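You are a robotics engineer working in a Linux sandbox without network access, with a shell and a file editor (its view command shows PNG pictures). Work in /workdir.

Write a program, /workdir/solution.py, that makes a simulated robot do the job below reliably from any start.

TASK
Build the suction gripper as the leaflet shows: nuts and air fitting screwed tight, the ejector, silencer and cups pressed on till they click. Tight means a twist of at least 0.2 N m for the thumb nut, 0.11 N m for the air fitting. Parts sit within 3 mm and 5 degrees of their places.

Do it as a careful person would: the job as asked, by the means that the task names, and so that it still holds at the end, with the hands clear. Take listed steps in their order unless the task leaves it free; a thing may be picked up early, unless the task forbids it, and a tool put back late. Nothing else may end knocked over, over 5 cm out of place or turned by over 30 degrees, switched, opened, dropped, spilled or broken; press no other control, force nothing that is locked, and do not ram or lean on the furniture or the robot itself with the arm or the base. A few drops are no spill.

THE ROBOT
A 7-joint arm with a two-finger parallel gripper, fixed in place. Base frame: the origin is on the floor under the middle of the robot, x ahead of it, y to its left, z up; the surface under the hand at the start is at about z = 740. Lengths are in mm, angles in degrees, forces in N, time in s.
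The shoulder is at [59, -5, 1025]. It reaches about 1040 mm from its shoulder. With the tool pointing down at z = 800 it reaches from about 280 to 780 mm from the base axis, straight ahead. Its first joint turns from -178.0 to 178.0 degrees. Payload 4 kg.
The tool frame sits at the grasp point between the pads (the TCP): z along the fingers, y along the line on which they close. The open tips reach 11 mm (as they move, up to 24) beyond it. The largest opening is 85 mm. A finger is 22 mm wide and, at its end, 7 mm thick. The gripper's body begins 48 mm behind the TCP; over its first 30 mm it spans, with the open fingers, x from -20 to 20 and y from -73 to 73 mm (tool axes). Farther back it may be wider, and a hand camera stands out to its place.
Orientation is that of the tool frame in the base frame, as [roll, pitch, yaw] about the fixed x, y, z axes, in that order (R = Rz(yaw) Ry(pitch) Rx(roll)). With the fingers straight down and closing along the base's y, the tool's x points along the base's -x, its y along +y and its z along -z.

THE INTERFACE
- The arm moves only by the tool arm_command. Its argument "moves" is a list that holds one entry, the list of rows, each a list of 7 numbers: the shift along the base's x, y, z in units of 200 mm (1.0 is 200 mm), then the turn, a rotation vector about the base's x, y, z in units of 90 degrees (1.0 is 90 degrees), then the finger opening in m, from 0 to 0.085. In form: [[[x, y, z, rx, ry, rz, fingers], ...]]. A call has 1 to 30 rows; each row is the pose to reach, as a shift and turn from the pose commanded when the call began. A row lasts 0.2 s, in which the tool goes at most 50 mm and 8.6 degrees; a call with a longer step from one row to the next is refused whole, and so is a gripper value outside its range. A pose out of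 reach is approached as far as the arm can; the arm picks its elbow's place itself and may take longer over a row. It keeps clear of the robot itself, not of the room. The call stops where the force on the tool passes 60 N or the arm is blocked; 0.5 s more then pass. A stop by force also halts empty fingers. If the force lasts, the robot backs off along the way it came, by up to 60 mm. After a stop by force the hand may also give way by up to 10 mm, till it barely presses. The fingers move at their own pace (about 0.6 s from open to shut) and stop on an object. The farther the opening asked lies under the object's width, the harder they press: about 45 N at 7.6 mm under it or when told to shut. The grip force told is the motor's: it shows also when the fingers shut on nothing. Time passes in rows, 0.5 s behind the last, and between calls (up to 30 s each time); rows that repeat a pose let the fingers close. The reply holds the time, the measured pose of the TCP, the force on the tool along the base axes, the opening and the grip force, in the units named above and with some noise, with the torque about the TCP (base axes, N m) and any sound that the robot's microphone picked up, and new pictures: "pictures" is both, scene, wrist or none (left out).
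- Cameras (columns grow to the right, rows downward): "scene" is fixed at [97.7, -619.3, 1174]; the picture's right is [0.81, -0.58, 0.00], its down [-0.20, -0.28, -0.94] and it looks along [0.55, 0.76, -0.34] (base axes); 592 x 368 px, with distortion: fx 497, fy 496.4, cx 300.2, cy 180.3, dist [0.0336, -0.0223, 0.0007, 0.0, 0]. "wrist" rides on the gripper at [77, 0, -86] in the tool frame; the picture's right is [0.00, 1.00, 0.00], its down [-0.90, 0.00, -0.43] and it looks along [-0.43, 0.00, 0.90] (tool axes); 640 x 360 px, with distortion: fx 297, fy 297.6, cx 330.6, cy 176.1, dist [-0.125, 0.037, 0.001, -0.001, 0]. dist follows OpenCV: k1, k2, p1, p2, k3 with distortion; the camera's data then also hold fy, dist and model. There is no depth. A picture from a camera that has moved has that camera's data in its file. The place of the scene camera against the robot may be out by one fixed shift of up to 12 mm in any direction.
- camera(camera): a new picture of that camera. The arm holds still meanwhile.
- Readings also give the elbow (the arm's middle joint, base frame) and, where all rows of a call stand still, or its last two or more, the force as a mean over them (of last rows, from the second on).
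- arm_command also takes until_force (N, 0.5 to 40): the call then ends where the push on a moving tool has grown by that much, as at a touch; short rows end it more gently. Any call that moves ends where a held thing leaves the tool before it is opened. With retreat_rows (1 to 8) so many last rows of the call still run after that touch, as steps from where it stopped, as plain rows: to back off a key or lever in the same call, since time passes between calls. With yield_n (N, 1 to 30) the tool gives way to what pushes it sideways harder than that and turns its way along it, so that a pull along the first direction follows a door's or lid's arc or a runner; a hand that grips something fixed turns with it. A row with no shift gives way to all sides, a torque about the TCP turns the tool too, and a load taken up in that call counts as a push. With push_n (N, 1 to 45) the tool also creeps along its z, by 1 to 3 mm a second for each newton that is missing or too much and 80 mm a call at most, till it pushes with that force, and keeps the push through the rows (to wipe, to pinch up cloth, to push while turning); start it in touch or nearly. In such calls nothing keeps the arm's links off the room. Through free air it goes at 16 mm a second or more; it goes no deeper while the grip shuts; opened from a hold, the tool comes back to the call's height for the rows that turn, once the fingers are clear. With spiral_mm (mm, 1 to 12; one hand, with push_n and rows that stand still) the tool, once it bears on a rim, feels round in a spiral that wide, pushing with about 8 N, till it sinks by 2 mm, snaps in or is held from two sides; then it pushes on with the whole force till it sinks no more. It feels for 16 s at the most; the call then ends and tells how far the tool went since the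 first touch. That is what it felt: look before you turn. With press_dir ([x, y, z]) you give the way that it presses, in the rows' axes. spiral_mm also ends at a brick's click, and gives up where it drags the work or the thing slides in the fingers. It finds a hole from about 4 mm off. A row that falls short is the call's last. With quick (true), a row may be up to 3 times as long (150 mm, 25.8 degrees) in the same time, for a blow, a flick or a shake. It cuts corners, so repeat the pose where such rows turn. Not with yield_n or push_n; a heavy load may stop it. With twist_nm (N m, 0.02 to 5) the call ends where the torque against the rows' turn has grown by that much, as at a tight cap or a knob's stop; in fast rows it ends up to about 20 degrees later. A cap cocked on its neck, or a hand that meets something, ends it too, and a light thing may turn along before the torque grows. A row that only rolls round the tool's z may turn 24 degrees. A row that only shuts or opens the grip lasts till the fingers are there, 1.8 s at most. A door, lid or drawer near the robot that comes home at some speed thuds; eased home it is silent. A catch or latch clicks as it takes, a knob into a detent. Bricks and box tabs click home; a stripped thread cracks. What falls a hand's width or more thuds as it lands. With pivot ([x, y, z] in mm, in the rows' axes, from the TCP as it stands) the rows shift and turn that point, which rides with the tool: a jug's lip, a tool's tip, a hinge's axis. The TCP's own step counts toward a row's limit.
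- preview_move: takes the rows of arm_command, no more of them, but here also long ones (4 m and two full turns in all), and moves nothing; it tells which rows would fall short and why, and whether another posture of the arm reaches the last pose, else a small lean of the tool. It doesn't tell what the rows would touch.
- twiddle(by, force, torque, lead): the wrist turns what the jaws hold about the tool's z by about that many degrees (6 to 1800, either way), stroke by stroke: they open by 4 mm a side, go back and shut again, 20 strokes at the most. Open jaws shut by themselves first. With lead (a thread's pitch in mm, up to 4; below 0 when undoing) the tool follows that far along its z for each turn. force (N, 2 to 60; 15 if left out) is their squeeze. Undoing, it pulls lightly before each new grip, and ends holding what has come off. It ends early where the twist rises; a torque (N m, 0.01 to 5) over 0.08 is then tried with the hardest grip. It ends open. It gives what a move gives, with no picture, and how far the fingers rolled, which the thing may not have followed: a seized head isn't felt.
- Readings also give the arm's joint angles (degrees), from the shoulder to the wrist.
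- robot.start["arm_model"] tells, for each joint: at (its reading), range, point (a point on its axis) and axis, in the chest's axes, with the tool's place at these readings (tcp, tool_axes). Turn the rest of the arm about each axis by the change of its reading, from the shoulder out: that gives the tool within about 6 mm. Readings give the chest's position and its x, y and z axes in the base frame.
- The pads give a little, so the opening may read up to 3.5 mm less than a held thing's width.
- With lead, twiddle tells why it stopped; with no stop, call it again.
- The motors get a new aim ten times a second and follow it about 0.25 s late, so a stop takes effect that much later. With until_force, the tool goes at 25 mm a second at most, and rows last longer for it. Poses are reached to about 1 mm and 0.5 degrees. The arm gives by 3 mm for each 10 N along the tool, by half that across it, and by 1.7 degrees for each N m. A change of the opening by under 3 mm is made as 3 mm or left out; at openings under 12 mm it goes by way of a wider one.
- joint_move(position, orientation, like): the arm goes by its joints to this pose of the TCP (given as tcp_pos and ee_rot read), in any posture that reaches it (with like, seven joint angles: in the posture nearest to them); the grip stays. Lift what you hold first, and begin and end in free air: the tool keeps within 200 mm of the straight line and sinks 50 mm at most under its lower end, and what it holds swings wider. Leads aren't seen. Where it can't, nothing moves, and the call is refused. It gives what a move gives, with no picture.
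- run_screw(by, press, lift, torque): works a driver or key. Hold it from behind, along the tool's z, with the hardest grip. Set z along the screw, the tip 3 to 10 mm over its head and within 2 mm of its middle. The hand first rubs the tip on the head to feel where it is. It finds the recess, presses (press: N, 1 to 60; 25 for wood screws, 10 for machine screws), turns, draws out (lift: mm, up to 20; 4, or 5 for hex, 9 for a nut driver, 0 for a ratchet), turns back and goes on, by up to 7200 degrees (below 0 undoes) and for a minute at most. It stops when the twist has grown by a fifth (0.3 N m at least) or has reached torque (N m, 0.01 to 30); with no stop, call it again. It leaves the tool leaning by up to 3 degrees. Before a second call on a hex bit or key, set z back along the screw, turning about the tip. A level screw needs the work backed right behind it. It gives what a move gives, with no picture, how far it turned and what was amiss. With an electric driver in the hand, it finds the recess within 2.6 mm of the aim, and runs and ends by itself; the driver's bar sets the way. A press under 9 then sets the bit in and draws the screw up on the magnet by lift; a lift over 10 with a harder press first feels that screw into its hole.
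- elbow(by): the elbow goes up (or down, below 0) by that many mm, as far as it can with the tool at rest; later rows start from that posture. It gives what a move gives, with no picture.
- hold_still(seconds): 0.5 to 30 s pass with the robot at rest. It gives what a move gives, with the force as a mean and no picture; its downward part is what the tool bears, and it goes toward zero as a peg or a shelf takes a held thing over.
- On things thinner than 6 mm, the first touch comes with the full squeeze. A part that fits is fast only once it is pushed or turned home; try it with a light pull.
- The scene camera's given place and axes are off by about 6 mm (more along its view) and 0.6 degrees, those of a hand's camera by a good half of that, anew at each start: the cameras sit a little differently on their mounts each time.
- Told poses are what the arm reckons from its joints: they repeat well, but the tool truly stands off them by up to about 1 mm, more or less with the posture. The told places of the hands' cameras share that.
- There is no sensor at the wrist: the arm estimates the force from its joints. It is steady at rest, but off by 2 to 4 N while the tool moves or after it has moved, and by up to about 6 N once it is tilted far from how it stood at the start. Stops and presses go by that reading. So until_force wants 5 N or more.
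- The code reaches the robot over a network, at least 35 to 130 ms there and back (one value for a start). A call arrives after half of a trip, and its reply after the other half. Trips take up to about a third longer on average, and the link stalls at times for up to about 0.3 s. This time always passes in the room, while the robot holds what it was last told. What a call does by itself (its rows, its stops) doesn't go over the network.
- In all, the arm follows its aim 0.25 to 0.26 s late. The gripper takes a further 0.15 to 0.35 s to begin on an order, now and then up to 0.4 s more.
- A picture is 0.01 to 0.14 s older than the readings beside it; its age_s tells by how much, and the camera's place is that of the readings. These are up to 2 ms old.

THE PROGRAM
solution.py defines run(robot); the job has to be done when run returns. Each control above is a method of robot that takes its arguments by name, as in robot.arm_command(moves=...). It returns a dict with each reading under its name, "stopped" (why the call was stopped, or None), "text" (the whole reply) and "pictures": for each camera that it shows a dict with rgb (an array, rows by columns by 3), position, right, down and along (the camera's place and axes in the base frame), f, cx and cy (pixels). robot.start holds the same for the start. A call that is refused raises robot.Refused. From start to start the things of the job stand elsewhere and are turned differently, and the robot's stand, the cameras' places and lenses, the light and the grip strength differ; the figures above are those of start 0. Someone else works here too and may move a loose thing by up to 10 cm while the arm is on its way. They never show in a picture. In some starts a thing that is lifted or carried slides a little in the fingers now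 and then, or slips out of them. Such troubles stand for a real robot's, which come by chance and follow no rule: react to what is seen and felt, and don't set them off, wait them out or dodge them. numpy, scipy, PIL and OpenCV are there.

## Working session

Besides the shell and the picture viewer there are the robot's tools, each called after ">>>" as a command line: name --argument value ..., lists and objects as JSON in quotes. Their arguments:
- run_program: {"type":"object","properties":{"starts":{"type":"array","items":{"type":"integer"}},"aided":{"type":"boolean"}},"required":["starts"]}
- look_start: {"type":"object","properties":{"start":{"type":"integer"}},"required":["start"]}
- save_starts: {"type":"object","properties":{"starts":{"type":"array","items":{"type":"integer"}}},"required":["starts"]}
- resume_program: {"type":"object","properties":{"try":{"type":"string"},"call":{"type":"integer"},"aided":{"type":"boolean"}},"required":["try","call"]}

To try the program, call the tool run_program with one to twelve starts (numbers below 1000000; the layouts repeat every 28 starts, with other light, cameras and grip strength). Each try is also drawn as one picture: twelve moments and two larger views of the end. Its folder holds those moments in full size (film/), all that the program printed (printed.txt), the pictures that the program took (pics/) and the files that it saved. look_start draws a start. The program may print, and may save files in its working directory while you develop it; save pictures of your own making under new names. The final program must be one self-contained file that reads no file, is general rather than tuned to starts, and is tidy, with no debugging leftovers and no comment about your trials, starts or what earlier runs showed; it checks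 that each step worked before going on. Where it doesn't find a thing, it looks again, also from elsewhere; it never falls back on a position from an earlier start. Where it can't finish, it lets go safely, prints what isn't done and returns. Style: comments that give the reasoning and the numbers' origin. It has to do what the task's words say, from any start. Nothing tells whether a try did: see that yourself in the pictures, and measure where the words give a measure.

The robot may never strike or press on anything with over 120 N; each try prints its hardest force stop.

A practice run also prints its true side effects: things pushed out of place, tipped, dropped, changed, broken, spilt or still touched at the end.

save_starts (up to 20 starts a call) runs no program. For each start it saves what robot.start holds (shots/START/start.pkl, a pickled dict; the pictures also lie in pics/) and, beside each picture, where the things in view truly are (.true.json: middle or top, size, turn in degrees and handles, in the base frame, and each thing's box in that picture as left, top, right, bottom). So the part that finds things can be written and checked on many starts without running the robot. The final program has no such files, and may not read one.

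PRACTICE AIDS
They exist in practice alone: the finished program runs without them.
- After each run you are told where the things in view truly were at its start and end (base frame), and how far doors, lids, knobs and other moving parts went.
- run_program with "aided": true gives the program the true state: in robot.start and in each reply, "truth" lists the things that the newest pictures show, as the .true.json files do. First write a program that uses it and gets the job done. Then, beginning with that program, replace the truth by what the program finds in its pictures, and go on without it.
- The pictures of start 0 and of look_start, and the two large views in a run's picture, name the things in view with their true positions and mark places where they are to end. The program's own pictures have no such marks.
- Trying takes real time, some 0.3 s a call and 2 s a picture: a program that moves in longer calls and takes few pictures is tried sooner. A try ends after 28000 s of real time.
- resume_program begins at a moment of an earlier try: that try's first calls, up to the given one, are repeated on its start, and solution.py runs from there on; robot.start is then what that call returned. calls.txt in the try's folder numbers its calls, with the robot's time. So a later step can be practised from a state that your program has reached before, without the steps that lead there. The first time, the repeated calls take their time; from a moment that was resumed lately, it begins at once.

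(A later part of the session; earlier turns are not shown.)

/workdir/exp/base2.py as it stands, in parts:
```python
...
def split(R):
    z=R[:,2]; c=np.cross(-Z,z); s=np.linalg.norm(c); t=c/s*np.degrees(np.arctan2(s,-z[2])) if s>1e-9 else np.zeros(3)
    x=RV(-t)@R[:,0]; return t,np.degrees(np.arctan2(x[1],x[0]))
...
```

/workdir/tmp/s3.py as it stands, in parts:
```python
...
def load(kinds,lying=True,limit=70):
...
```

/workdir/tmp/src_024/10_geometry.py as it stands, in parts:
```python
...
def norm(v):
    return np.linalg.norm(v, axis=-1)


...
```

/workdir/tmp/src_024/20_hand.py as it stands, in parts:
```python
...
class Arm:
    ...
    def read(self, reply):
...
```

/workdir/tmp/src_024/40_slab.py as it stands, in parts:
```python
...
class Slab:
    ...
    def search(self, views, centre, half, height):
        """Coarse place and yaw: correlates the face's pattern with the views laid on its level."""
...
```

>>> run_program --starts '[175,168,169,190,171,174,181,184,186,192,203,194]'

```text
start 175: the program ran to its end; ended at 1531 s after 394 calls; force stops 0; side effects: none; picture: runs/024_start175/film.png
truly, at the start (base frame, mm): gripper manifold middle [654.0, -20.0, 778.0], turned -90.0 degrees; bronze filter middle [527.0, 332.0, 747.0], turned -61.0 degrees; cup stem middle [668.0, 157.0, 779.0], turned 94.0 degrees; bronze filter middle [605.0, 243.0, 757.0], turned 64.0 degrees; cup stem middle [468.0, 234.0, 779.0], turned 91.0 degrees; bronze filter middle [563.0, 251.0, 757.0], turned 66.0 degrees; cup stem middle [743.0, 266.0, 779.0], turned -58.0 degrees; bronze filter middle [528.0, 95.0, 757.0], turned -104.0 degrees; cup stem middle [620.0, 195.0, 779.0], turned 143.0 degrees; clamp plate middle [493.0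, -20.0, 770.0], turned -90.0 degrees; thumb nut middle [649.0, 305.0, 754.0], turned 0.0 degrees; thumb nut middle [477.0, 289.0, 757.0], turned -20.0 degrees; air fitting middle [793.0, -260.0, 751.0], turned 79.0 degrees; ejector cartridge middle [484.0, -170.0, 761.0], turned -92.0 degrees; silencer middle [563.0, 91.0, 761.0], turned 174.0 degrees; suction cup middle [755.0, 63.0, 765.0], turned -48.0 degrees
truly, at the end (base frame, mm): gripper manifold middle [654.0, -20.0, 778.0], turned -90.0 degrees; cup stem middle [659.0, 12.0, 807.0], turned 95.0 degrees; cup stem middle [607.0, 13.0, 807.0], turned 90.0 degrees; cup stem middle [607.0, -51.0, 807.0], turned -59.0 degrees; cup stem middle [659.0, -52.0, 807.0], turned 143.0 degrees; clamp plate middle [633.0, -20.0, 804.0], turned -90.0 degrees; thumb nut middle [633.0, -98.0, 805.0], turned -8.0 degrees; thumb nut middle [634.0, 58.0, 805.0], turned -42.0 degrees; air fitting middle [696.0, -60.0, 796.0], turned -153.0 degrees; ejector cartridge middle [697.0, 20.0, 793.0], turned 25.0 degrees; silencer middle [697.0, 20.0, 827.0], turned 154.0 degrees; suction cup middle [607.0, 13.0, 842.0], turned -48.0 degrees; suction cup middle [659.0, -52.0, 842.0], turned -156.0 degrees; suction cup middle [607.0, -51.0, 842.0], turned 58.0 degrees; suction cup middle [659.0, 12.0, 842.0], turned -119.0 degrees; suction gripper kit board middle [608.0, -20.0, 749.0], turned -90.0 degrees
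The suction gripper is built.
seats 17 real 2503

start 168: the program ran to its end; ended at 1571 s after 438 calls; force stops 0; side effects: none; picture: runs/024_start168/film.png
truly, at the start (base frame, mm): gripper manifold middle [654.0, 30.0, 778.0], turned -90.0 degrees; bronze filter middle [431.0, 300.0, 747.0], turned 100.0 degrees; cup stem middle [651.0, -94.0, 779.0], turned 66.0 degrees; bronze filter middle [693.0, 228.0, 757.0], turned 151.0 degrees; cup stem middle [531.0, -93.0, 779.0], turned -131.0 degrees; bronze filter middle [431.0, 108.0, 747.0], turned -111.0 degrees; cup stem middle [455.0, 255.0, 779.0], turned 21.0 degrees; bronze filter middle [432.0, 149.0, 747.0], turned 57.0 degrees; cup stem middle [577.0, 354.0, 769.0], turned 102.0 degrees; clamp plate middle [493.0, 30.0, 770.0], turned -90.0 degrees; thumb nut middle [705.0, 350.0, 749.0], turned -33.0 degrees; thumb nut middle [477.0, 329.0, 757.0], turned -59.0 degrees; air fitting middle [766.0, -36.0, 761.0], turned -131.0 degrees; ejector cartridge middle [595.0, -126.0, 761.0], turned 65.0 degrees; silencer middle [558.0, -180.0, 765.0], turned -90.0 degrees; suction cup middle [460.0, -181.0, 765.0], turned 164.0 degrees
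truly, at the end (base frame, mm): gripper manifold middle [653.0, 33.0, 778.0], turned -90.0 degrees; cup stem middle [606.0, 65.0, 807.0], turned 78.0 degrees; cup stem middle [606.0, 1.0, 807.0], turned -122.0 degrees; cup stem middle [658.0, 65.0, 807.0], turned 20.0 degrees; cup stem middle [658.0, 1.0, 807.0], turned 101.0 degrees; clamp plate middle [632.0, 33.0, 804.0], turned 90.0 degrees; thumb nut middle [632.0, -45.0, 805.0], turned -40.0 degrees; thumb nut middle [632.0, 111.0, 805.0], turned -83.0 degrees; air fitting middle [695.0, -7.0, 796.0], turned 163.0 degrees; silencer middle [695.0, 72.0, 827.0], turned 16.0 degrees; suction cup middle [606.0, 65.0, 842.0], turned -106.0 degrees; suction cup middle [658.0, 65.0, 842.0], turned 166.0 degrees; suction cup middle [658.0, 1.0, 842.0], turned 137.0 degrees; suction cup middle [606.0, 1.0, 842.0], turned -6.0 degrees; suction gripper kit board middle [608.0, 30.0, 749.0], turned -90.0 degrees
The suction gripper is built.
seats 17 real 2518 #221 does not find its seat

start 169: the program ran to its end; ended at 1534 s after 384 calls; force stops 0; side effects: none; picture: runs/024_start169/film.png
truly, at the start (base frame, mm): gripper manifold middle [654.0, 30.0, 778.0], turned -90.0 degrees; bronze filter middle [573.0, 379.0, 747.0], turned -84.0 degrees; cup stem middle [764.0, 308.0, 779.0], turned -50.0 degrees; bronze filter middle [509.0, 207.0, 757.0], turned 92.0 degrees; cup stem middle [530.0, 257.0, 779.0], turned -42.0 degrees; bronze filter middle [701.0, 328.0, 757.0], turned -19.0 degrees; cup stem middle [620.0, 303.0, 779.0], turned 72.0 degrees; bronze filter middle [757.0, 237.0, 757.0], turned 76.0 degrees; cup stem middle [480.0, 338.0, 779.0], turned 147.0 degrees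; clamp plate middle [525.0, -1.0, 770.0], turned 89.0 degrees; thumb nut middle [436.0, 183.0, 752.0], turned -125.0 degrees; thumb nut middle [444.0, 252.0, 757.0], turned -41.0 degrees; air fitting middle [575.0, -247.0, 761.0], turned 157.0 degrees; ejector cartridge middle [648.0, -101.0, 761.0], turned -8.0 degrees; silencer middle [515.0, -221.0, 761.0], turned 166.0 degrees; suction cup middle [752.0, 170.0, 765.0], turned -128.0 degrees
truly, at the end (base frame, mm): gripper manifold middle [655.0, 30.0, 778.0], turned -91.0 degrees; cup stem middle [608.0, -1.0, 807.0], turned -51.0 degrees; cup stem middle [659.0, -2.0, 807.0], turned -42.0 degrees; cup stem middle [660.0, 62.0, 807.0], turned 71.0 degrees; cup stem middle [608.0, 63.0, 807.0], turned 147.0 degrees; clamp plate middle [634.0, 31.0, 804.0], turned -91.0 degrees; thumb nut middle [633.0, -47.0, 805.0], turned 158.0 degrees; thumb nut middle [635.0, 109.0, 805.0], turned -65.0 degrees; air fitting middle [696.0, -10.0, 796.0], turned -37.0 degrees; ejector cartridge middle [698.0, 70.0, 794.0], turned 57.0 degrees; silencer middle [698.0, 70.0, 827.0], turned -6.0 degrees; suction cup middle [659.0, -2.0, 842.0], turned -128.0 degrees; suction cup middle [608.0, 63.0, 842.0], turned -120.0 degrees; suction cup middle [660.0, 62.0, 842.0], turned -130.0 degrees; suction cup middle [608.0, -1.0, 842.0], turned -68.0 degrees; suction gripper kit board middle [608.0, 30.0, 749.0], turned -90.0 degrees
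The suction gripper is built.
seats 17 real 2462

start 190: the program ran to its end; ended at 1602 s after 425 calls; force stops 0; side effects: none; picture: runs/024_start190/film.png
truly, at the start (base frame, mm): gripper manifold middle [654.0, 180.0, 778.0], turned -90.0 degrees; bronze filter middle [753.0, 417.0, 757.0], turned 178.0 degrees; cup stem middle [771.0, 138.0, 779.0], turned 105.0 degrees; bronze filter middle [763.0, 187.0, 757.0], turned 80.0 degrees; cup stem middle [511.0, 410.0, 779.0], turned -78.0 degrees; bronze filter middle [553.0, 261.0, 757.0], turned -15.0 degrees; cup stem middle [561.0, 98.0, 779.0], turned 101.0 degrees; bronze filter middle [659.0, 439.0, 757.0], turned -156.0 degrees; cup stem middle [430.0, 323.0, 769.0], turned -86.0 degrees; clamp plate middle [493.0, 180.0, 770.0], turned -90.0 degrees; thumb nut middle [780.0, 474.0, 752.0], turned -112.0 degrees; thumb nut middle [600.0, 481.0, 757.0], turned 10.0 degrees; air fitting middle [451.0, 5.0, 761.0], turned 45.0 degrees; ejector cartridge middle [691.0, 15.0, 761.0], turned -37.0 degrees; silencer middle [729.0, -68.0, 761.0], turned -16.0 degrees; suction cup middle [624.0, -103.0, 765.0], turned -23.0 degrees
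truly, at the end (base frame, mm): gripper manifold middle [654.0, 180.0, 778.0], turned -90.0 degrees; cup stem middle [607.0, 149.0, 807.0], turned 120.0 degrees; cup stem middle [607.0, 213.0, 807.0], turned -78.0 degrees; cup stem middle [659.0, 212.0, 807.0], turned 101.0 degrees; cup stem middle [659.0, 149.0, 807.0], turned -87.0 degrees; clamp plate middle [633.0, 181.0, 804.0], turned 90.0 degrees; thumb nut middle [633.0, 102.0, 805.0], turned 152.0 degrees; thumb nut middle [634.0, 258.0, 805.0], turned -13.0 degrees; air fitting middle [696.0, 140.0, 796.0], turned 144.0 degrees; ejector cartridge middle [696.0, 220.0, 793.0], turned -176.0 degrees; silencer middle [696.0, 220.0, 827.0], turned -10.0 degrees; suction cup middle [607.0, 213.0, 842.0], turned -8.0 degrees; suction cup middle [659.0, 149.0, 842.0], turned -164.0 degrees; suction cup middle [607.0, 149.0, 842.0], turned 74.0 degrees; suction cup middle [659.0, 212.0, 842.0], turned -71.0 degrees; suction gripper kit board middle [608.0, 180.0, 749.0], turned -90.0 degrees
The suction gripper is built.
seats 17 real 2561

start 171: the program ran to its end; ended at 1556 s after 394 calls; force stops 0; side effects: none; picture: runs/024_start171/film.png
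truly, at the start (base frame, mm): gripper manifold middle [604.0, -20.0, 778.0], turned -90.0 degrees; bronze filter middle [505.0, 306.0, 747.0], turned 103.0 degrees; cup stem middle [710.0, 244.0, 779.0], turned 173.0 degrees; bronze filter middle [469.0, 245.0, 757.0], turned 89.0 degrees; cup stem middle [472.0, 98.0, 779.0], turned -99.0 degrees; bronze filter middle [522.0, 240.0, 757.0], turned 167.0 degrees; cup stem middle [700.0, 73.0, 779.0], turned -27.0 degrees; bronze filter middle [670.0, 238.0, 757.0], turned -76.0 degrees; cup stem middle [380.0, 141.0, 769.0], turned -137.0 degrees; clamp plate middle [443.0, -20.0, 770.0], turned -90.0 degrees; thumb nut middle [436.0, 297.0, 753.0], turned -5.0 degrees; thumb nut middle [555.0, 201.0, 757.0], turned 72.0 degrees; air fitting middle [715.0, -225.0, 761.0], turned 85.0 degrees; ejector cartridge middle [779.0, -348.0, 751.0], turned -59.0 degrees; silencer middle [584.0, -159.0, 761.0], turned -5.0 degrees; suction cup middle [713.0, -17.0, 765.0], turned -154.0 degrees
truly, at the end (base frame, mm): gripper manifold middle [605.0, -20.0, 778.0], turned -91.0 degrees; cup stem middle [557.0, -51.0, 807.0], turned 171.0 degrees; cup stem middle [611.0, 12.0, 807.0], turned -100.0 degrees; cup stem middle [559.0, 13.0, 807.0], turned -28.0 degrees; cup stem middle [609.0, -52.0, 807.0], turned -138.0 degrees; clamp plate middle [584.0, -19.0, 804.0], turned -92.0 degrees; thumb nut middle [582.0, -98.0, 805.0], turned -29.0 degrees; thumb nut middle [586.0, 58.0, 805.0], turned 37.0 degrees; air fitting middle [646.0, -61.0, 796.0], turned -9.0 degrees; ejector cartridge middle [648.0, 19.0, 794.0], turned 43.0 degrees; silencer middle [648.0, 19.0, 827.0], turned 20.0 degrees; suction cup middle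 [559.0, 13.0, 842.0], turned -139.0 degrees; suction cup middle [609.0, -52.0, 842.0], turned 137.0 degrees; suction cup middle [557.0, -51.0, 842.0], turned 45.0 degrees; suction cup middle [611.0, 12.0, 842.0], turned 27.0 degrees; suction gripper kit board middle [558.0, -20.0, 749.0], turned -90.0 degrees
The suction gripper is built.
seats 17 real 2328 #146  hold what they should; #240 the hand met something

start 174: the program ran to its end; ended at 1682 s after 455 calls; force stops 0; side effects: none; picture: runs/024_start174/film.png
truly, at the start (base frame, mm): gripper manifold middle [604.0, 80.0, 778.0], turned -90.0 degrees; bronze filter middle [490.0, 269.0, 757.0], turned 14.0 degrees; cup stem middle [793.0, 373.0, 749.0], turned 84.0 degrees; bronze filter middle [718.0, 14.0, 757.0], turned -31.0 degrees; cup stem middle [704.0, 86.0, 779.0], turned 88.0 degrees; bronze filter middle [693.0, 167.0, 757.0], turned -127.0 degrees; cup stem middle [783.0, 286.0, 753.0], turned -90.0 degrees; bronze filter middle [424.0, 399.0, 747.0], turned -6.0 degrees; cup stem middle [409.0, 265.0, 779.0], turned 149.0 degrees; clamp plate middle [443.0, 80.0, 770.0], turned -90.0 degrees; thumb nut middle [383.0, 320.0, 749.0], turned 52.0 degrees; thumb nut middle [517.0, 387.0, 757.0], turned -44.0 degrees; air fitting middle [674.0, -202.0, 761.0], turned -33.0 degrees; ejector cartridge middle [415.0, -167.0, 761.0], turned 59.0 degrees; silencer middle [615.0, -92.0, 761.0], turned 81.0 degrees; suction cup middle [497.0, -65.0, 765.0], turned -91.0 degrees
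truly, at the end (base frame, mm): gripper manifold middle [605.0, 78.0, 778.0], turned -93.0 degrees; cup stem middle [556.0, 48.0, 807.0], turned 105.0 degrees; cup stem middle [611.0, 110.0, 807.0], turned 89.0 degrees; cup stem middle [559.0, 112.0, 807.0], turned -138.0 degrees; cup stem middle [608.0, 46.0, 807.0], turned 146.0 degrees; clamp plate middle [584.0, 78.0, 804.0], turned 87.0 degrees; thumb nut middle [580.0, 1.0, 805.0], turned 24.0 degrees; thumb nut middle [588.0, 157.0, 805.0], turned -22.0 degrees; air fitting middle [645.0, 36.0, 796.0], turned 141.0 degrees; ejector cartridge middle [649.0, 116.0, 794.0], turned 171.0 degrees; silencer middle [649.0, 116.0, 827.0], turned 171.0 degrees; suction cup middle [608.0, 46.0, 842.0], turned -91.0 degrees; suction cup middle [559.0, 112.0, 842.0], turned 148.0 degrees; suction cup middle [556.0, 48.0, 842.0], turned -23.0 degrees; suction cup middle [611.0, 110.0, 842.0], turned 154.0 degrees; suction gripper kit board middle [558.0, 80.0, 749.0], turned -90.0 degrees
The suction gripper is built.
seats 17 real 2547 #201 s now the measured one

start 181: the program ran to its end; ended at 1199 s after 289 calls; force stops 0; side effects: sg inlet on the floor; picture: runs/024_start181/film.png
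truly, at the start (base frame, mm): gripper manifold middle [626.0, 85.0, 778.0], turned 100.0 degrees; bronze filter middle [621.0, 321.0, 757.0], turned 53.0 degrees; cup stem middle [521.0, 105.0, 779.0], turned -16.0 degrees; bronze filter middle [505.0, 167.0, 757.0], turned -141.0 degrees; cup stem middle [701.0, 348.0, 779.0], turned 127.0 degrees; bronze filter middle [513.0, 64.0, 757.0], turned 90.0 degrees; cup stem middle [575.0, 301.0, 779.0], turned 53.0 degrees; bronze filter middle [625.0, 363.0, 757.0], turned -56.0 degrees; cup stem middle [378.0, 77.0, 769.0], turned -11.0 degrees; clamp plate middle [443.0, 80.0, 770.0], turned -90.0 degrees; thumb nut middle [418.0, 376.0, 757.0], turned 16.0 degrees; thumb nut middle [386.0, 200.0, 752.0], turned 175.0 degrees; air fitting middle [371.0, -11.0, 751.0], turned 126.0 degrees; ejector cartridge middle [423.0, -82.0, 761.0], turned -43.0 degrees; silencer middle [659.0, -208.0, 761.0], turned -68.0 degrees; suction cup middle [530.0, -77.0, 765.0], turned 150.0 degrees
truly, at the end (base frame, mm): gripper manifold middle [627.0, 85.0, 778.0], turned 100.0 degrees; cup stem middle [627.0, 53.0, 807.0], turned -18.0 degrees; cup stem middle [668.0, 125.0, 807.0], turned 126.0 degrees; cup stem middle [616.0, 116.0, 807.0], turned 53.0 degrees; cup stem middle [679.0, 62.0, 807.0], turned -11.0 degrees; clamp plate middle [647.0, 89.0, 804.0], turned -80.0 degrees; thumb nut middle [660.0, 12.0, 805.0], turned -6.0 degrees; thumb nut middle [634.0, 166.0, 805.0], turned 128.0 degrees; ejector cartridge middle [425.0, -80.0, 761.0], turned 46.0 degrees; silencer middle [661.0, -209.0, 762.0], turned 21.0 degrees; suction cup middle [530.0, -77.0, 765.0], turned 150.0 degrees; suction cup middle [604.0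, -198.0, 765.0], turned 11.0 degrees; suction cup middle [435.0, -149.0, 765.0], turned 168.0 degrees; suction cup middle [475.0, -204.0, 765.0], turned 94.0 degrees; suction gripper kit board middle [558.0, 80.0, 749.0], turned -90.0 degrees; suction gripper leaflet middle [861.0, 133.0, 873.0], turned -93.0 degrees
Not finished: no air fitting was found. Not fitted: air fitting, ejector, silencer, cup, cup, cup, cup.
seats 10 real 1906 #230 s now the measured one; #287  air fitting was found

start 184: the program ran to its end; ended at 1587 s after 406 calls; force stops 0; side effects: none; picture: runs/024_start184/film.png
truly, at the start (base frame, mm): gripper manifold middle [743.0, 20.0, 778.0], turned -91.0 degrees; bronze filter middle [750.0, 147.0, 757.0], turned 173.0 degrees; cup stem middle [587.0, 358.0, 769.0], turned -12.0 degrees; bronze filter middle [652.0, 227.0, 757.0], turned 153.0 degrees; cup stem middle [807.0, 167.0, 779.0], turned -168.0 degrees; bronze filter middle [581.0, 148.0, 757.0], turned -177.0 degrees; cup stem middle [769.0, 289.0, 779.0], turned -38.0 degrees; bronze filter middle [622.0, 314.0, 757.0], turned 88.0 degrees; cup stem middle [539.0, 353.0, 769.0], turned 91.0 degrees; clamp plate middle [526.0, 29.0, 770.0], turned -78.0 degrees; thumb nut middle [732.0, 233.0, 757.0], turned -74.0 degrees; thumb nut middle [486.0, 323.0, 753.0], turned -149.0 degrees; air fitting middle [643.0, -136.0, 761.0], turned 11.0 degrees; ejector cartridge middle [797.0, -266.0, 761.0], turned 2.0 degrees; silencer middle [813.0, -191.0, 761.0], turned 162.0 degrees; suction cup middle [573.0, -103.0, 765.0], turned -174.0 degrees
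truly, at the end (base frame, mm): gripper manifold middle [707.0, 20.0, 778.0], turned -93.0 degrees; cup stem middle [713.0, 51.0, 807.0], turned -14.0 degrees; cup stem middle [658.0, -10.0, 807.0], turned -172.0 degrees; cup stem middle [661.0, 54.0, 807.0], turned -40.0 degrees; clamp plate middle [685.0, 21.0, 804.0], turned 87.0 degrees; thumb nut middle [690.0, 99.0, 805.0], turned -126.0 degrees; thumb nut middle [681.0, -57.0, 805.0], turned 115.0 degrees; air fitting middle [746.0, -23.0, 796.0], turned 174.0 degrees; ejector cartridge middle [751.0, 57.0, 794.0], turned -169.0 degrees; silencer middle [751.0, 57.0, 827.0], turned 170.0 degrees; suction cup middle [661.0, 54.0, 842.0], turned -84.0 degrees; suction cup middle [713.0, 51.0, 842.0], turned -116.0 degrees; suction cup middle [658.0, -10.0, 842.0], turned -140.0 degrees; suction cup middle [710.0, -12.0, 842.0], turned 127.0 degrees; suction gripper kit board middle [658.0, 30.0, 749.0], turned -90.0 degrees
The suction gripper is built.
seats 17 real 2334 #182  hold what they should

start 186: the program ran to its end; ended at 1464 s after 378 calls; force stops 0; side effects: none; picture: runs/024_start186/film.png
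truly, at the start (base frame, mm): gripper manifold middle [654.0, 30.0, 778.0], turned -90.0 degrees; bronze filter middle [689.0, 228.0, 757.0], turned -137.0 degrees; cup stem middle [459.0, 327.0, 779.0], turned -67.0 degrees; bronze filter middle [561.0, -8.0, 757.0], turned -180.0 degrees; cup stem middle [639.0, 261.0, 779.0], turned -178.0 degrees; bronze filter middle [428.0, 64.0, 747.0], turned 141.0 degrees; cup stem middle [747.0, 283.0, 779.0], turned -74.0 degrees; bronze filter middle [605.0, 302.0, 757.0], turned 39.0 degrees; cup stem middle [757.0, 19.0, 779.0], turned 87.0 degrees; clamp plate middle [493.0, 30.0, 770.0], turned -90.0 degrees; thumb nut middle [562.0, 350.0, 749.0], turned 92.0 degrees; thumb nut middle [506.0, 291.0, 757.0], turned -170.0 degrees; air fitting middle [575.0, -275.0, 761.0], turned 70.0 degrees; ejector cartridge middle [587.0, -221.0, 761.0], turned 66.0 degrees; silencer middle [649.0, -239.0, 761.0], turned -9.0 degrees; suction cup middle [513.0, -144.0, 765.0], turned 144.0 degrees
truly, at the end (base frame, mm): gripper manifold middle [654.0, 31.0, 778.0], turned -90.0 degrees; cup stem middle [660.0, -1.0, 807.0], turned -67.0 degrees; cup stem middle [660.0, 63.0, 807.0], turned -178.0 degrees; cup stem middle [608.0, -1.0, 807.0], turned -74.0 degrees; cup stem middle [608.0, 63.0, 807.0], turned 86.0 degrees; clamp plate middle [634.0, 31.0, 804.0], turned 90.0 degrees; thumb nut middle [633.0, -47.0, 805.0], turned 59.0 degrees; thumb nut middle [634.0, 109.0, 805.0], turned 168.0 degrees; air fitting middle [696.0, -9.0, 796.0], turned -178.0 degrees; ejector cartridge middle [697.0, 71.0, 794.0], turned 13.0 degrees; silencer middle [697.0, 71.0, 827.0], turned -18.0 degrees; suction cup middle [660.0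, 63.0, 842.0], turned -96.0 degrees; suction cup middle [608.0, -1.0, 842.0], turned -93.0 degrees; suction cup middle [608.0, 63.0, 842.0], turned -113.0 degrees; suction cup middle [660.0, -1.0, 842.0], turned -46.0 degrees; suction gripper kit board middle [608.0, 30.0, 749.0], turned -90.0 degrees
The suction gripper is built.
seats 17 real 2275

start 192: the program ran to its end; ended at 1528 s after 401 calls; force stops 0; side effects: none; picture: runs/024_start192/film.png
truly, at the start (base frame, mm): gripper manifold middle [610.0, 88.0, 778.0], turned -162.0 degrees; bronze filter middle [623.0, 324.0, 757.0], turned 144.0 degrees; cup stem middle [449.0, 366.0, 779.0], turned -163.0 degrees; bronze filter middle [375.0, 100.0, 747.0], turned 20.0 degrees; cup stem middle [510.0, 455.0, 749.0], turned -178.0 degrees; bronze filter middle [405.0, 214.0, 757.0], turned -115.0 degrees; cup stem middle [664.0, 304.0, 779.0], turned -67.0 degrees; bronze filter middle [550.0, 336.0, 757.0], turned 92.0 degrees; cup stem middle [493.0, 344.0, 779.0], turned 71.0 degrees; clamp plate middle [443.0, 80.0, 770.0], turned -90.0 degrees; thumb nut middle [418.0, 295.0, 757.0], turned -96.0 degrees; thumb nut middle [611.0, 400.0, 749.0], turned -65.0 degrees; air fitting middle [422.0, -105.0, 761.0], turned 88.0 degrees; ejector cartridge middle [532.0, -208.0, 761.0], turned -11.0 degrees; silencer middle [681.0, -210.0, 761.0], turned -58.0 degrees; suction cup middle [654.0, -57.0, 765.0], turned 10.0 degrees
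truly, at the end (base frame, mm): gripper manifold middle [611.0, 89.0, 778.0], turned -163.0 degrees; cup stem middle [581.0, 75.0, 807.0], turned -164.0 degrees; cup stem middle [566.0, 124.0, 807.0], turned -142.0 degrees; cup stem middle [627.0, 143.0, 807.0], turned -68.0 degrees; cup stem middle [643.0, 93.0, 807.0], turned 71.0 degrees; clamp plate middle [604.0, 109.0, 804.0], turned -163.0 degrees; thumb nut middle [679.0, 132.0, 805.0], turned -77.0 degrees; thumb nut middle [530.0, 86.0, 805.0], turned -103.0 degrees; air fitting middle [585.0, 37.0, 796.0], turned 87.0 degrees; ejector cartridge middle [661.0, 60.0, 793.0], turned -48.0 degrees; silencer middle [661.0, 60.0, 827.0], turned -64.0 degrees; suction cup middle [581.0, 75.0, 842.0], turned 25.0 degrees; suction cup middle [643.0, 93.0, 842.0], turned 38.0 degrees; suction cup middle [627.0, 143.0, 842.0], turned -21.0 degrees; suction cup middle [566.0, 124.0, 842.0], turned 152.0 degrees; suction gripper kit board middle [558.0, 80.0, 749.0], turned -90.0 degrees
The suction gripper is built.
seats 17 real 2422 #172  hold what they should

start 203: the program ran to its end; ended at 1535 s after 394 calls; force stops 0; side effects: none; picture: runs/024_start203/film.png
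truly, at the start (base frame, mm): gripper manifold middle [654.0, -20.0, 778.0], turned -90.0 degrees; bronze filter middle [527.0, 332.0, 747.0], turned -61.0 degrees; cup stem middle [668.0, 157.0, 779.0], turned 94.0 degrees; bronze filter middle [605.0, 243.0, 757.0], turned 64.0 degrees; cup stem middle [468.0, 234.0, 779.0], turned 91.0 degrees; bronze filter middle [563.0, 251.0, 757.0], turned 66.0 degrees; cup stem middle [743.0, 266.0, 779.0], turned -58.0 degrees; bronze filter middle [528.0, 95.0, 757.0], turned -104.0 degrees; cup stem middle [620.0, 195.0, 779.0], turned 143.0 degrees; clamp plate middle [493.0, -20.0, 770.0], turned -90.0 degrees; thumb nut middle [649.0, 305.0, 754.0], turned 0.0 degrees; thumb nut middle [477.0, 289.0, 757.0], turned -20.0 degrees; air fitting middle [793.0, -260.0, 751.0], turned 79.0 degrees; ejector cartridge middle [484.0, -170.0, 761.0], turned -92.0 degrees; silencer middle [563.0, 91.0, 761.0], turned 174.0 degrees; suction cup middle [755.0, 63.0, 765.0], turned -48.0 degrees
truly, at the end (base frame, mm): gripper manifold middle [655.0, -20.0, 778.0], turned -91.0 degrees; cup stem middle [661.0, 12.0, 807.0], turned 93.0 degrees; cup stem middle [609.0, 13.0, 807.0], turned 90.0 degrees; cup stem middle [607.0, -51.0, 807.0], turned -60.0 degrees; cup stem middle [659.0, -52.0, 807.0], turned 142.0 degrees; clamp plate middle [634.0, -19.0, 804.0], turned -91.0 degrees; thumb nut middle [633.0, -97.0, 805.0], turned 7.0 degrees; thumb nut middle [635.0, 59.0, 805.0], turned -44.0 degrees; air fitting middle [696.0, -60.0, 796.0], turned -138.0 degrees; ejector cartridge middle [698.0, 20.0, 794.0], turned 24.0 degrees; silencer middle [698.0, 19.0, 827.0], turned 155.0 degrees; suction cup middle [609.0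, 13.0, 842.0], turned -48.0 degrees; suction cup middle [659.0, -52.0, 842.0], turned -155.0 degrees; suction cup middle [607.0, -51.0, 842.0], turned 58.0 degrees; suction cup middle [661.0, 12.0, 842.0], turned -119.0 degrees; suction gripper kit board middle [608.0, -20.0, 749.0], turned -90.0 degrees
The suction gripper is built.
seats 17 real 2366

start 194: the program ran to its end; ended at 1423 s after 359 calls; force stops 0; side effects: none; picture: runs/024_start194/film.png
truly, at the start (base frame, mm): gripper manifold middle [604.0, 30.0, 778.0], turned -90.0 degrees; bronze filter middle [717.0, 7.0, 757.0], turned -160.0 degrees; cup stem middle [697.0, 63.0, 779.0], turned 11.0 degrees; bronze filter middle [509.0, 255.0, 757.0], turned 4.0 degrees; cup stem middle [720.0, 114.0, 779.0], turned 105.0 degrees; bronze filter middle [398.0, 289.0, 757.0], turned 109.0 degrees; cup stem middle [694.0, -38.0, 779.0], turned -93.0 degrees; bronze filter middle [631.0, 207.0, 757.0], turned 66.0 degrees; cup stem middle [639.0, 259.0, 779.0], turned -15.0 degrees; clamp plate middle [437.0, 54.0, 770.0], turned 70.0 degrees; thumb nut middle [467.0, 292.0, 757.0], turned 77.0 degrees; thumb nut middle [559.0, 308.0, 757.0], turned -163.0 degrees; air fitting middle [648.0, -98.0, 761.0], turned -39.0 degrees; ejector cartridge middle [441.0, -163.0, 761.0], turned -102.0 degrees; silencer middle [561.0, -242.0, 761.0], turned -26.0 degrees; suction cup middle [532.0, -191.0, 765.0], turned -92.0 degrees
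truly, at the end (base frame, mm): gripper manifold middle [604.0, 30.0, 778.0], turned -91.0 degrees; cup stem middle [558.0, 62.0, 807.0], turned 10.0 degrees; cup stem middle [557.0, -2.0, 807.0], turned 104.0 degrees; cup stem middle [609.0, -2.0, 807.0], turned -94.0 degrees; cup stem middle [610.0, 62.0, 807.0], turned -16.0 degrees; clamp plate middle [583.0, 30.0, 804.0], turned 89.0 degrees; thumb nut middle [584.0, 108.0, 805.0], turned 53.0 degrees; thumb nut middle [582.0, -48.0, 805.0], turned 174.0 degrees; air fitting middle [646.0, -11.0, 796.0], turned -18.0 degrees; ejector cartridge middle [647.0, 69.0, 793.0], turned -4.0 degrees; silencer middle [647.0, 69.0, 827.0], turned 12.0 degrees; suction cup middle [609.0, -2.0, 842.0], turned -77.0 degrees; suction cup middle [610.0, 62.0, 842.0], turned 24.0 degrees; suction cup middle [558.0, 62.0, 842.0], turned -35.0 degrees; suction cup middle [557.0, -2.0, 842.0], turned -135.0 degrees; suction gripper kit board middle [558.0, 30.0, 749.0], turned -90.0 degrees
The suction gripper is built.
seats 17 real 2209
```

```bash
cd /workdir; tmp/lg.sh 024_start181 219 240 260 | grep -v "in_the_way\|slab"; python3 tmp/q.py 024_start181 229 230; cat src/70_eyes.py
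```

```text
 #219 t856.0 2 [633.7 164.2 829.5] F [-0.8 0.1 1.7] w41.3 g0.0 
 #220 t922.3 twidd {'by': 750, 'torque': 0.32, 'lead': 1.25} [634.7 165.1 827.1] F [0.3 0.9 2.8] w41.6 g0.0 Tz-0.05 yaw-23.6 {'fingers rolled': 669.0, 'strokes': 6} the twist at the wrist rose to the torque asked for
#221 t923.9 5 [635.6 165.8 872.3] F [-0.4 -0. 1.9] w41.6 g0.0 PIC 
 [thum 1.00]=== STEP 12 fit air fitting (40, 41.5)
> fetch air fitting 0.00 False
 > choose air fitting ()
 < plan_grasp <G1 [361.9 -23.6 772.2] lean31 yaw-150 w21/34 c23.6 d0.0>
 < choose <air fitting [370.2 -11.1 750.8] ax[-82 -57 4] s0.31>
 #222 t928.5 16 [322.6 -78.8 831.8] F [0.1 0.7 1.6] w84.7 g0.1 PIC 
 #223 t930.6 7 [425.7 -14.4 810. ] F [-0.1 1.1 0.7] w84.7 g0.1 PIC 
 #224 t932.8 7 [328. 56.5 831. ] F [-0.2 1.1 2. ] w84.7 g0.1 PIC 
 found 1s <air fitting [370.5 -11.2 750.5] ax[-82 -57 -1] s0.42> | gone air fitting
 < plan_grasp <G1 [363. -23.6 772.2] lean34 yaw-149 w21/34 c24.3 d0.0>
 #225 t939.7 24 [365.9 -27.9 791. ] F [0. -1. 1.2] w33.9 g0.0 
 #226 t941.2 5 {uf: 9} [363.8 -25.2 777.4] F [-0.1 -1.9 0.8] w33.9 g0.1 
 #227 t942.8 5 {uf: 8} [362.7 -23.5 772.3] F [-1.5 -1. 2.2] w33.9 g0.0 
 #228 t943.9 1 [362.7 -23.5 772.3] F [-1.6 -1. 2.2] w22.0 g27.4 
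 #229 t945.0 3 [362.7 -23.6 784.5] F [-2.2 0.4 0.8] w22.0 g28.2 
 > put_down
 < plan_put_down <G1 [544.9 335. 779. ] lean60 yaw-60 w21/33 c3.5 d0.0>
 #230 t946.7 22 [380.9 -10.9 822.8] F [-0.6 -0.2 0.5] w0.0 g22.7 {'heard': 'thud'} stopped in row 4: the held thing left the tool; the commanded pose is now the measured one
 !! put_down Mishap('stopped in row 4: the held thing left the tool; the commanded pose is now the measured one')
 > recover
 #231 t948.0 4 [380.9 -10.9 822.8] F [-0.5 -0.2 0.5] w0.0 g22.8 
 #232 t949.2 1 [380.9 -10.9 822.9] F [-0.5 -0.2 0.5] w33.9 g0.1 
 #233 t950.5 4 [384.2 -15.4 852.7] F [0. -1.2 1.6] w33.9 g0.0 
 < recover [380.9 -10.9 759.8]
 #234 t955.5 21 [333.7 -78.4 840.8] F [-0.6 0.2 1.4] w85.0 g0.0 PIC 
 #235 t957.6 7 [435.7 -13.9 819.5] F [0.6 -0.4 1.5] w85.0 g0.1 PIC 
 #236 t959.8 7 [338. 56.9 839.7] F [-0.5 0.7 1.3] w85.0 g0.0 PIC 
 found 1s | gone
 #237 t963.5 11 [324.2 -141.2 998.4] F [-1.7 -0.9 1.7] w85.0 g0.0 PIC 
 #238 t966.5 11 [545.9 -17.8 971.3] F [-0.1 0.2 2.4] w85.0 g0.0 PIC 
 #239 t969.4 11 [334.8 122.2 996.8] F [-0.3 0.2 0.9] w85.0 g0.0 PIC 
 found 1s <ejector [425. -81.4 760.4] ax[-71 71 1] s0.43> | gone ejector
 > choose air fitting ()
 > survey 1.00 0
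 #240 t974.1 13 [402.7 -201.2 916.4] F [-0.3 0.1 0.7] w85.0 g0.0 PIC 
# 229 from [362.7, -23.5, 772.3] [162.7, 29.6, -153.4] [-38.0, 40.7, 1.1, 139.6, -82.8, 34.5, -27.0]
[[362.7 -23.5 778.3   0.    0.    0.    0. ]
 [362.7 -23.5 784.3   0.    0.    0.    0. ]
 [362.7 -23.5 784.3   0.    0.    0.    0. ]]
{'stopped': None, 'time_s': 945.0, 'tcp_pos': [362.7, -23.6, 784.5], 'ee_rot': [162.8, 29.6, -153.4], 'wrist_force': [-2.2, 0.4, 0.8], 'torque': [-0.11, -0.26, -0.24], 'joint angles': [-37.6, 38.1, 1.7, 139.5, -79.1, 35.2, -31.4]}
# 230 from [362.7, -23.6, 784.5] [162.8, 29.6, -153.4] [-37.6, 38.1, 1.7, 139.5, -79.1, 35.2, -31.4]
[[ 362.6  -23.6  821.6   -0.    -0.1    0.1    0. ]
 [ 362.6  -23.6  821.6   -0.    -0.1    0.1    0. ]
 [ 381.1  -11.3  823.3   -6.4    0.2    4.8    0. ]
 [ 399.1    2.4  824.8  -12.6    0.4    9.6    0. ]
 [ 416.4   17.7  825.9  -18.8    0.7   14.5    0. ]
 [ 432.9   34.3  826.9  -24.9    0.9   19.5    0. ]
 [ 448.5   52.3  827.4  -31.     1.2   24.5    0. ]
 [ 463.3   71.6  827.6  -37.1    1.4   29.5    0. ]
 [ 477.1   92.3  827.8  -43.2    1.7   34.6    0. ]
 [ 489.9  114.3  828.1  -49.2    2.1   39.6    0. ]
 [ 501.5  137.6  828.1  -55.3    2.5   44.6    0. ]
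 [ 512.   162.1  828.7  -61.5    3.    49.5    0. ]
 [ 521.2  188.   828.9  -67.7    3.6   54.4    0. ]
 [ 529.1  215.   827.   -73.9    4.3   59.1    0. ]
 [ 535.4  243.3  825.5  -80.3    5.1   63.7    0. ]
 [ 540.3  272.7  823.8  -86.8    6.1   68.1    0. ]
 [ 543.3  303.3  821.7  -93.4    7.3   72.3    0. ]
 [ 544.8  335.   819.1 -100.2    8.7   76.2    0. ]
 [ 544.8  335.   819.1 -100.2    8.7   76.2    0. ]
 [ 544.8  335.   789.2 -100.2    8.7   76.2    0. ]
 [ 544.8  335.   789.2 -100.2    8.7   76.2    0. ]
 [ 544.8  335.   789.2 -100.2    8.7   76.2    0. ]]
{'stopped': 'stopped in row 4: the held thing left the tool; the commanded pose is now the measured one', 'time_s': 946.7, 'tcp_pos': [380.9, -10.9, 822.8], 'ee_rot': [168.7, 26.0, -145.9], 'wrist_force': [-0.6, -0.2, 0.5], 'torque': [-0.14, -0.02, 0.07], 'joint angles': [-23.2, 27.4, 7.8, 137.0, -67.2, 34.9, -50.5], 'heard': 'thud'}


# ---------------------------------------------------------------- moving about and looking

BENCH_LEVEL = 740.0                          # as the task gives it; a touch then tells it exactly
MOUNT_DOUBT = (3, 3, 3, 0.6, 0.6, 0.6)       # mm and degrees
PLATE_DOUBT = (10, 10, 10, 20, 20, 5)        # it may lean on something


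class Rover:
    """The arm on the bench: it moves clear of what is known and takes the pictures that tell more."""

    def __init__(self, robot):
        self.arm, self.bench = Arm(robot), Bench()
        self.camera = Camera(robot.start["pictures"]["wrist"], self.arm.tool)
        self.load = np.zeros((0, 3))         # points of what the hand holds, in tool axes

    def surroundings(self):
        bench = self.bench
        return Relief(bench, bench.board.frame.origin, (420, 540), 3, bench.loose + bench.fitted, clutter=True)

    def lacking_height(self, relief, points):
        """How far sets of points have to go up to pass 15 mm over all that is known, and 6 mm over
        any loose part that may stand on the board where none is known."""
        tallest = STEM.length if self.bench.lacking(STEM) else FITTING.length
        return np.maximum(relief.rise(points, 12) + 15, self.bench.level + 10 + tallest + 6 - points[..., 2].min(-1))

    def go_home(self):
        """High over the bench, in the arm's plain posture."""
        arm = self.arm
        pos = np.array([[*arm.pos[:2], max(arm.pos[2], 1000)]])
        arm.line(arm.within_reach(pos, arm.rot[None])[0])
        with suppress(Mishap):
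            arm.unwind(arm.shoulder + [430, 50, 40], hand_down(0.0, 12))

    def go(self, pos, rot, **options):
        """Travels to a pose; if the arm's posture does not allow that, by way of its plain one."""
        arm = self.arm
        if abs(arm.joints[2]) > 40:          # the elbow has swung aside to spare the last joint
            arm.call("elbow", by=300)
        if not self.travel(pos, rot, **options) and arm.fell_short:
            self.go_home()
            self.travel(pos, rot, **options)
        if arm.stopped:
            raise Mishap(arm.stopped)

    def travel(self, pos, rot, **options):
        """To a pose by a way that is clear of everything, but no higher: what slips out of the
        fingers should not fall far."""
        arm = self.arm
        places, turns = arm.route(pos, rot)
        if self.bench.clutter is not None:
            # The fingers may open or close on the way, and closing tips reach up to 13 mm farther.
            points = np.vstack([hand_points(arm.width, 1.5), hand_points(arm.opening or arm.width, 1.5), self.load])
            rise = self.lacking_height(self.surroundings(), places[:, None] + points @ turns.transpose(0, 2, 1))
            heights = places[:, 2] + np.maximum(rise, 0)
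            heights = np.minimum(np.maximum.accumulate(heights), np.maximum.accumulate(heights[::-1])[::-1])
            if rise.max() > 0:               # rows cut corners, so it rises a step early and sinks a step late
                places[:, 2] = np.max([heights, np.r_[heights[1:], 0], np.r_[0, heights[:-1]]], 0)
        places = arm.within_reach(places, turns)
        return arm.along([(places[:1], turns[:1]), (places, turns), ([pos], [rot])], **options)

    def view(self):
        """The picture that came with the last move, or a new one."""
        arm = self.arm
        if not arm.reply.get("pictures"):
            arm.shift(0, rest=0, picture=True)
        return View(self.camera, arm.reply["pictures"]["wrist"]["rgb"], arm.tool, max(arm.width, 1))

    def look(self, target, offset, lean=12, yaw=None):
        """Takes a picture that has the target at `offset` in the camera's axes, or farther off
        where things are in the hand's way. The hand leans as the arm's reach needs it."""
        arm, mount = self.arm, self.camera.mount
        yaw = bearing(target - arm.shoulder) if yaw is None else yaw
        relief = self.surroundings() if self.bench.clutter is not None else None
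        for change in sorted(range(-30, 50, 4), key=abs):
            rot = hand_down(yaw, lean + change)
            for farther in np.arange(1, 2.5, 0.1):
                pos = target - rot @ mount.to_base(farther * np.array(offset))
                if relief is None or self.lacking_height(relief, pos + hand_points(85, 1.5) @ rot.T) < 0:
                    break
            if 0.38 < arm.posture(pos, rot)[0] < 0.96:
                break
        arm.opening = 85.0
        with suppress(Mishap):               # a picture from where it stopped serves too
            self.go(pos, rot, rest=2, picture=True)
        return self.view()

    def look_round(self, place, distance):
        """Three views of a place from different sides."""
        ways = np.array([(-0.4, -0.25, 1), (0, 0.4, 1.1), (0.4, -0.25, 1)])
        return [self.look(place, way * distance) for way in ways]

    def survey(self, spread=1.0, twist=0.0):
        """Twelve overlapping views of the board and the bench round it."""
        board = self.bench.board
        return [self.look(board.at((spread * x, spread * y * way)), (0, -30, 270), lean, board.frame.yaw + twist)
                for x, lean, way in ((-150, 8, 1), (0, 18, -1), (160, 30, 1)) for y in (-280, -95, 95, 280)]

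    def take_stock(self):
        """Calibrates the camera on the manifold and maps the bench."""
        arm, bench = self.arm, self.bench
        self.go_home()
        # The search begins in the middle of the arm's reach; two far views span most of the bench.
        ahead = np.array([arm.shoulder[0] + 510, arm.shoulder[1] + 75, BENCH_LEVEL])
        for aside in ([0, 0, 0], [90, -110, 0], [-60, 130, 0], [90, 130, 0]):
            far = [self.look(ahead + aside + [0, side, 0], (0, -90, 430), yaw=0) for side in (-110, 110)]
            close = self.calibrate(far, ahead)
            if close:
                break
        else:
            raise Unfinished("the manifold was not found")
        self.balance(close)
        for view in far + close:
            view.refresh()
        bench.board.search(far, ahead, (480, 640), bench.manifold.frame.origin[2] - 38)
        bench.board.frame = min(bench.board.frame.both_ways(), key=lambda frame: abs(frame.yaw))
        bench.board.fit(far, (10, 10, 0.1, 0.05, 0.05, 3), (12, 6, 3))
        self.touch_manifold()
        views = self.survey()
        bench.manifold.fit(far + close + views, (3, 3, 0.01, 0.05, 0.05, 1), (3, 2, 1.2), mount_doubt=MOUNT_DOUBT)
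        bench.board.frame.origin[2] = bench.manifold.frame.origin[2] - 38
        if bench.board.fit(views, (5, 5, 0.01, 0.01, 0.01, 2), (5, 3, 2)) < 0.4:
            bench.board.locate(views, ahead, (480, 640), bench.board.frame.origin[2:], (10, 10, 0.01, 0.01, 0.01, 3))
            bench.board.frame = min(bench.board.frame.both_ways(), key=lambda frame: abs(frame.yaw))
        bench.plate.locate(views, bench.board.frame.origin, (300, 440), [bench.level + 24], PLATE_DOUBT)
        bench.map_clutter(views + far)
        bench.find_parts(views, bench.board.frame.origin, 600)

    def calibrate(self, far, ahead):
        """Finds the manifold in two far views, and corrects the camera's mount from three close ones
        between which the hand only turns about its own axis. Returns those, or None if it failed."""
        arm, manifold, camera = self.arm, self.bench.manifold, self.camera
        top = BENCH_LEVEL + 48               # the board is 10 mm thick, the manifold 38
        camera.mount = camera.told_mount
        for view in far:
            view.refresh()
        manifold.search(far, ahead, (360, 460), top)
        rough = manifold.frame.origin
        if max(manifold.locate([view], rough, (150, 150), [top], (10, 10, 10, 1, 1, 5)) for view in far) < 0.4:
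            return None
        frames, close = [], []
        for yaw in bearing(rough - arm.shoulder) + np.array([-100, 0, 100]):
            rot = hand_down(yaw)
            self.go(arm.within_reach(rough[None] + 100 * UP, rot[None])[0], rot, rest=3, picture=True)
            close.append(self.view())
            manifold.locate(close[-1:], rough, (150, 150), [top], (10, 10, 10, 1, 1, 5))
            frames.append(manifold.frame)
        # Each view puts the manifold off its true place by the mount's error, turned with the hand.
        rows = np.vstack([np.hstack([np.eye(3), -view.tool.axes]) for view in close] + [[0, 0, 1, 0, 0, 0]])
        solution = np.linalg.lstsq(rows, np.hstack([frame.origin for frame in frames] + [top]), rcond=None)[0]
        manifold.frame = Frame(solution[:3], frames[1].axes)
        camera.mount = Frame(camera.mount.origin + solution[3:], camera.mount.axes)
        for view in far + close:
            view.refresh()
        share = manifold.fit(far + close, (3, 3, 1, 1, 1, 1), (3, 2, 1.2), mount_doubt=MOUNT_DOUBT)
        return close if share > 0.6 else None

    def balance(self, views):
        """Takes the board round the manifold, the commonest thing there, as neutral grey."""
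        grid = level_grid((0, 0), (135, 80), 3, -38)
        ring = self.bench.manifold.frame.to_base(grid[(np.abs(grid[..., :2]) > (105, 72)).any(-1)])
        colours = np.vstack([sample(view.rgb, view.project(ring))[view.sees(ring)] for view in views]) + 8.0
        colours = colours[colours.mean(1) > np.percentile(colours.mean(1), 40)]
        self.camera.neutral = np.median(colours / colours.mean(1, keepdims=True), 0).astype(np.float32)

    def touch_manifold(self):
        """Pictures leave heights least sure; a touch with the shut tips ties them to the arm's."""
        arm, manifold = self.arm, self.bench.manifold
        arm.opening = 0.0
        top = manifold.at(PLATE_PLACE, tip_reach(0))
        arm.line(top + 12 * UP, rest=3)
        if arm.line(top - 10 * UP, step=1.2, rest=0, until_force=6) or arm.fell_short:
            raise Mishap("the manifold's top was not felt")
        manifold.frame = Frame([*manifold.frame.origin[:2], arm.pos[2] - tip_reach(0)], yawed(manifold.frame.yaw))
        arm.shift(90 * UP)
```

```bash
cd /workdir/tmp && cat > drops.py <<'E'
import glob,re,numpy as np,pickle
for d in sorted(glob.glob('/workdir/runs/01[5-9]_*')+glob.glob('/workdir/runs/02*_*')):
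    try: L=open(d+'/log.txt').read().split('\n')
    except: continue
    kind=None
    for i,l in enumerate(L):
        m=re.search(r'=== STEP (\d+) (\w+) ?([a-z ]*)',l)
        if m and m[2]!='clear_up': kind=m[3].strip() or m[2]; step=m[1]
        if l.lstrip().startswith('#') and 'held thing left' in l:
            p=np.array(re.search(r'\[ *([\d.-]+) +([\d.-]+) +([\d.-]+) *\] F',l).groups(),float); f=None
            for k in L[i:i+140]:
                if 'found' in k:
                    c=[np.array(m,float) for m in re.findall('<'+kind+r' \[ *([\d.-]+) +([\d.-]+) +([\d.-]+) *\] ax\[ *([\d-]+) +([\d-]+) +([\d-]+)',k)]
                    if c: f=min(c,key=lambda c:np.linalg.norm(c[:2]-p[:2])); break
            try: b=pickle.load(open(f'{d}/state_{step}.pkl','rb'))[1]['board'][0]
            except: b=np.zeros(3)
            print(d.split('/')[-1],l.split()[0],kind,'hand rel. board',np.round(p-b),'thud' if 'thud' in l else '', 'found',None if f is None else (np.round(f[:3]-b),int(np.linalg.norm(f[:2]-p[:2])),'axz',f[5]))
E
python3 drops.py
```

```text
015_start32 #108 stem hand rel. board [ 46. -42. 107.]  found (array([   1., -144.,    9.]), 111, 'axz', np.float64(-15.0))
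015_start38 #45 filter hand rel. board [-15. 129. 103.]  found (array([-53., 186.,   7.]), 67, 'axz', np.float64(100.0))
015_start38 #214 air fitting hand rel. board [ 43. 221.  35.]  found (array([ 58., 206.,  11.]), 21, 'axz', np.float64(3.0))
019_start29 #231 air fitting hand rel. board [ -30. -236.   48.]  found (array([ -34., -224.,   11.]), 12, 'axz', np.float64(2.0))
019_start44 #98 stem hand rel. board [ 60.  61. 134.]  found (array([ 34., 116.,  29.]), 60, 'axz', np.float64(100.0))
020_start22 #196 thumb nut hand rel. board [-47. 269.  65.]  found (array([ -9., 303.,   7.]), 50, 'axz', np.float64(100.0))
020_start22 #243 thumb nut hand rel. board [-39. 265.  68.]  found (array([ 14., 271.,   7.]), 53, 'axz', np.float64(100.0))
020_start23 #179 thumb nut hand rel. board [ 77. 225.  66.]  found (array([119., 214.,   7.]), 42, 'axz', np.float64(100.0))
020_start23 #408 cup hand rel. board [146. -50.  48.]  found (array([177., -80.,   7.]), 43, 'axz', np.float64(-11.0))
020_start25 #133 stem hand rel. board [ 51.  33. 113.]  found (array([ 62., 111.,  29.]), 78, 'axz', np.float64(100.0))
020_start27 #218 air fitting hand rel. board [  -7. -158.   72.]  found (array([ -15., -204.,   11.]), 46, 'axz', np.float64(-2.0))
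020_start27 #280 ejector hand rel. board [-32. 200.  97.]  found (array([-73., 235.,  28.]), 53, 'axz', np.float64(100.0))
021_start124 #197 stem hand rel. board [ -4. 179. 112.]  found (array([-22., 236.,  29.]), 59, 'axz', np.float64(100.0))
021_start124 #288 air fitting hand rel. board [ -39. -191.   69.]  found (array([ -57., -141.,   11.]), 52, 'axz', np.float64(-3.0))
021_start137 #134 stem hand rel. board [140.  90. 112.]  found (array([141.,  91.,  29.]), 1, 'axz', np.float64(100.0))
022_start141 #172 fit_plate hand rel. board [-79. -30. 121.]  found None
022_start143 #369 air fitting hand rel. board [  81. -234.   76.]  found (array([ 140., -286.,   17.]), 78, 'axz', np.float64(-99.0))
022_start146 #196 fit_plate hand rel. board [-115.   -0.   58.]  found None
022_start147 #630 thumb nut hand rel. board [ 39. 114. 117.] thud found (array([ 17., 116.,   7.]), 22, 'axz', np.float64(100.0))
022_start147 #647 thumb nut hand rel. board [ 26.  64. 129.]  found (array([24., 79., 69.]), 15, 'axz', np.float64(100.0))
022_start147 #677 thumb nut hand rel. board [ 15. 236.  41.]  found (array([ 15., 237.,   7.]), 0, 'axz', np.float64(100.0))
022_start147 #688 thumb nut hand rel. board [ 23. 208.  67.]  found (array([ 23., 243.,   7.]), 34, 'axz', np.float64(100.0))
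022_start147 #798 thumb nut hand rel. board [ 37. 129.  93.]  found (array([ 29., 181.,   7.]), 52, 'axz', np.float64(100.0))
022_start150 #135 stem hand rel. board [ 37. 179. 112.]  found (array([ 38., 236.,  29.]), 57, 'axz', np.float64(100.0))
022_start154 #456 cup hand rel. board [  60. -163.   80.]  found (array([-58., -32.,  15.]), 176, 'axz', np.float64(100.0))
024_start174 #201 fit_plate hand rel. board [-72.   1.  96.]  found None
024_start181 #230 air fitting hand rel. board [-177.  -90.   73.] thud found None
```

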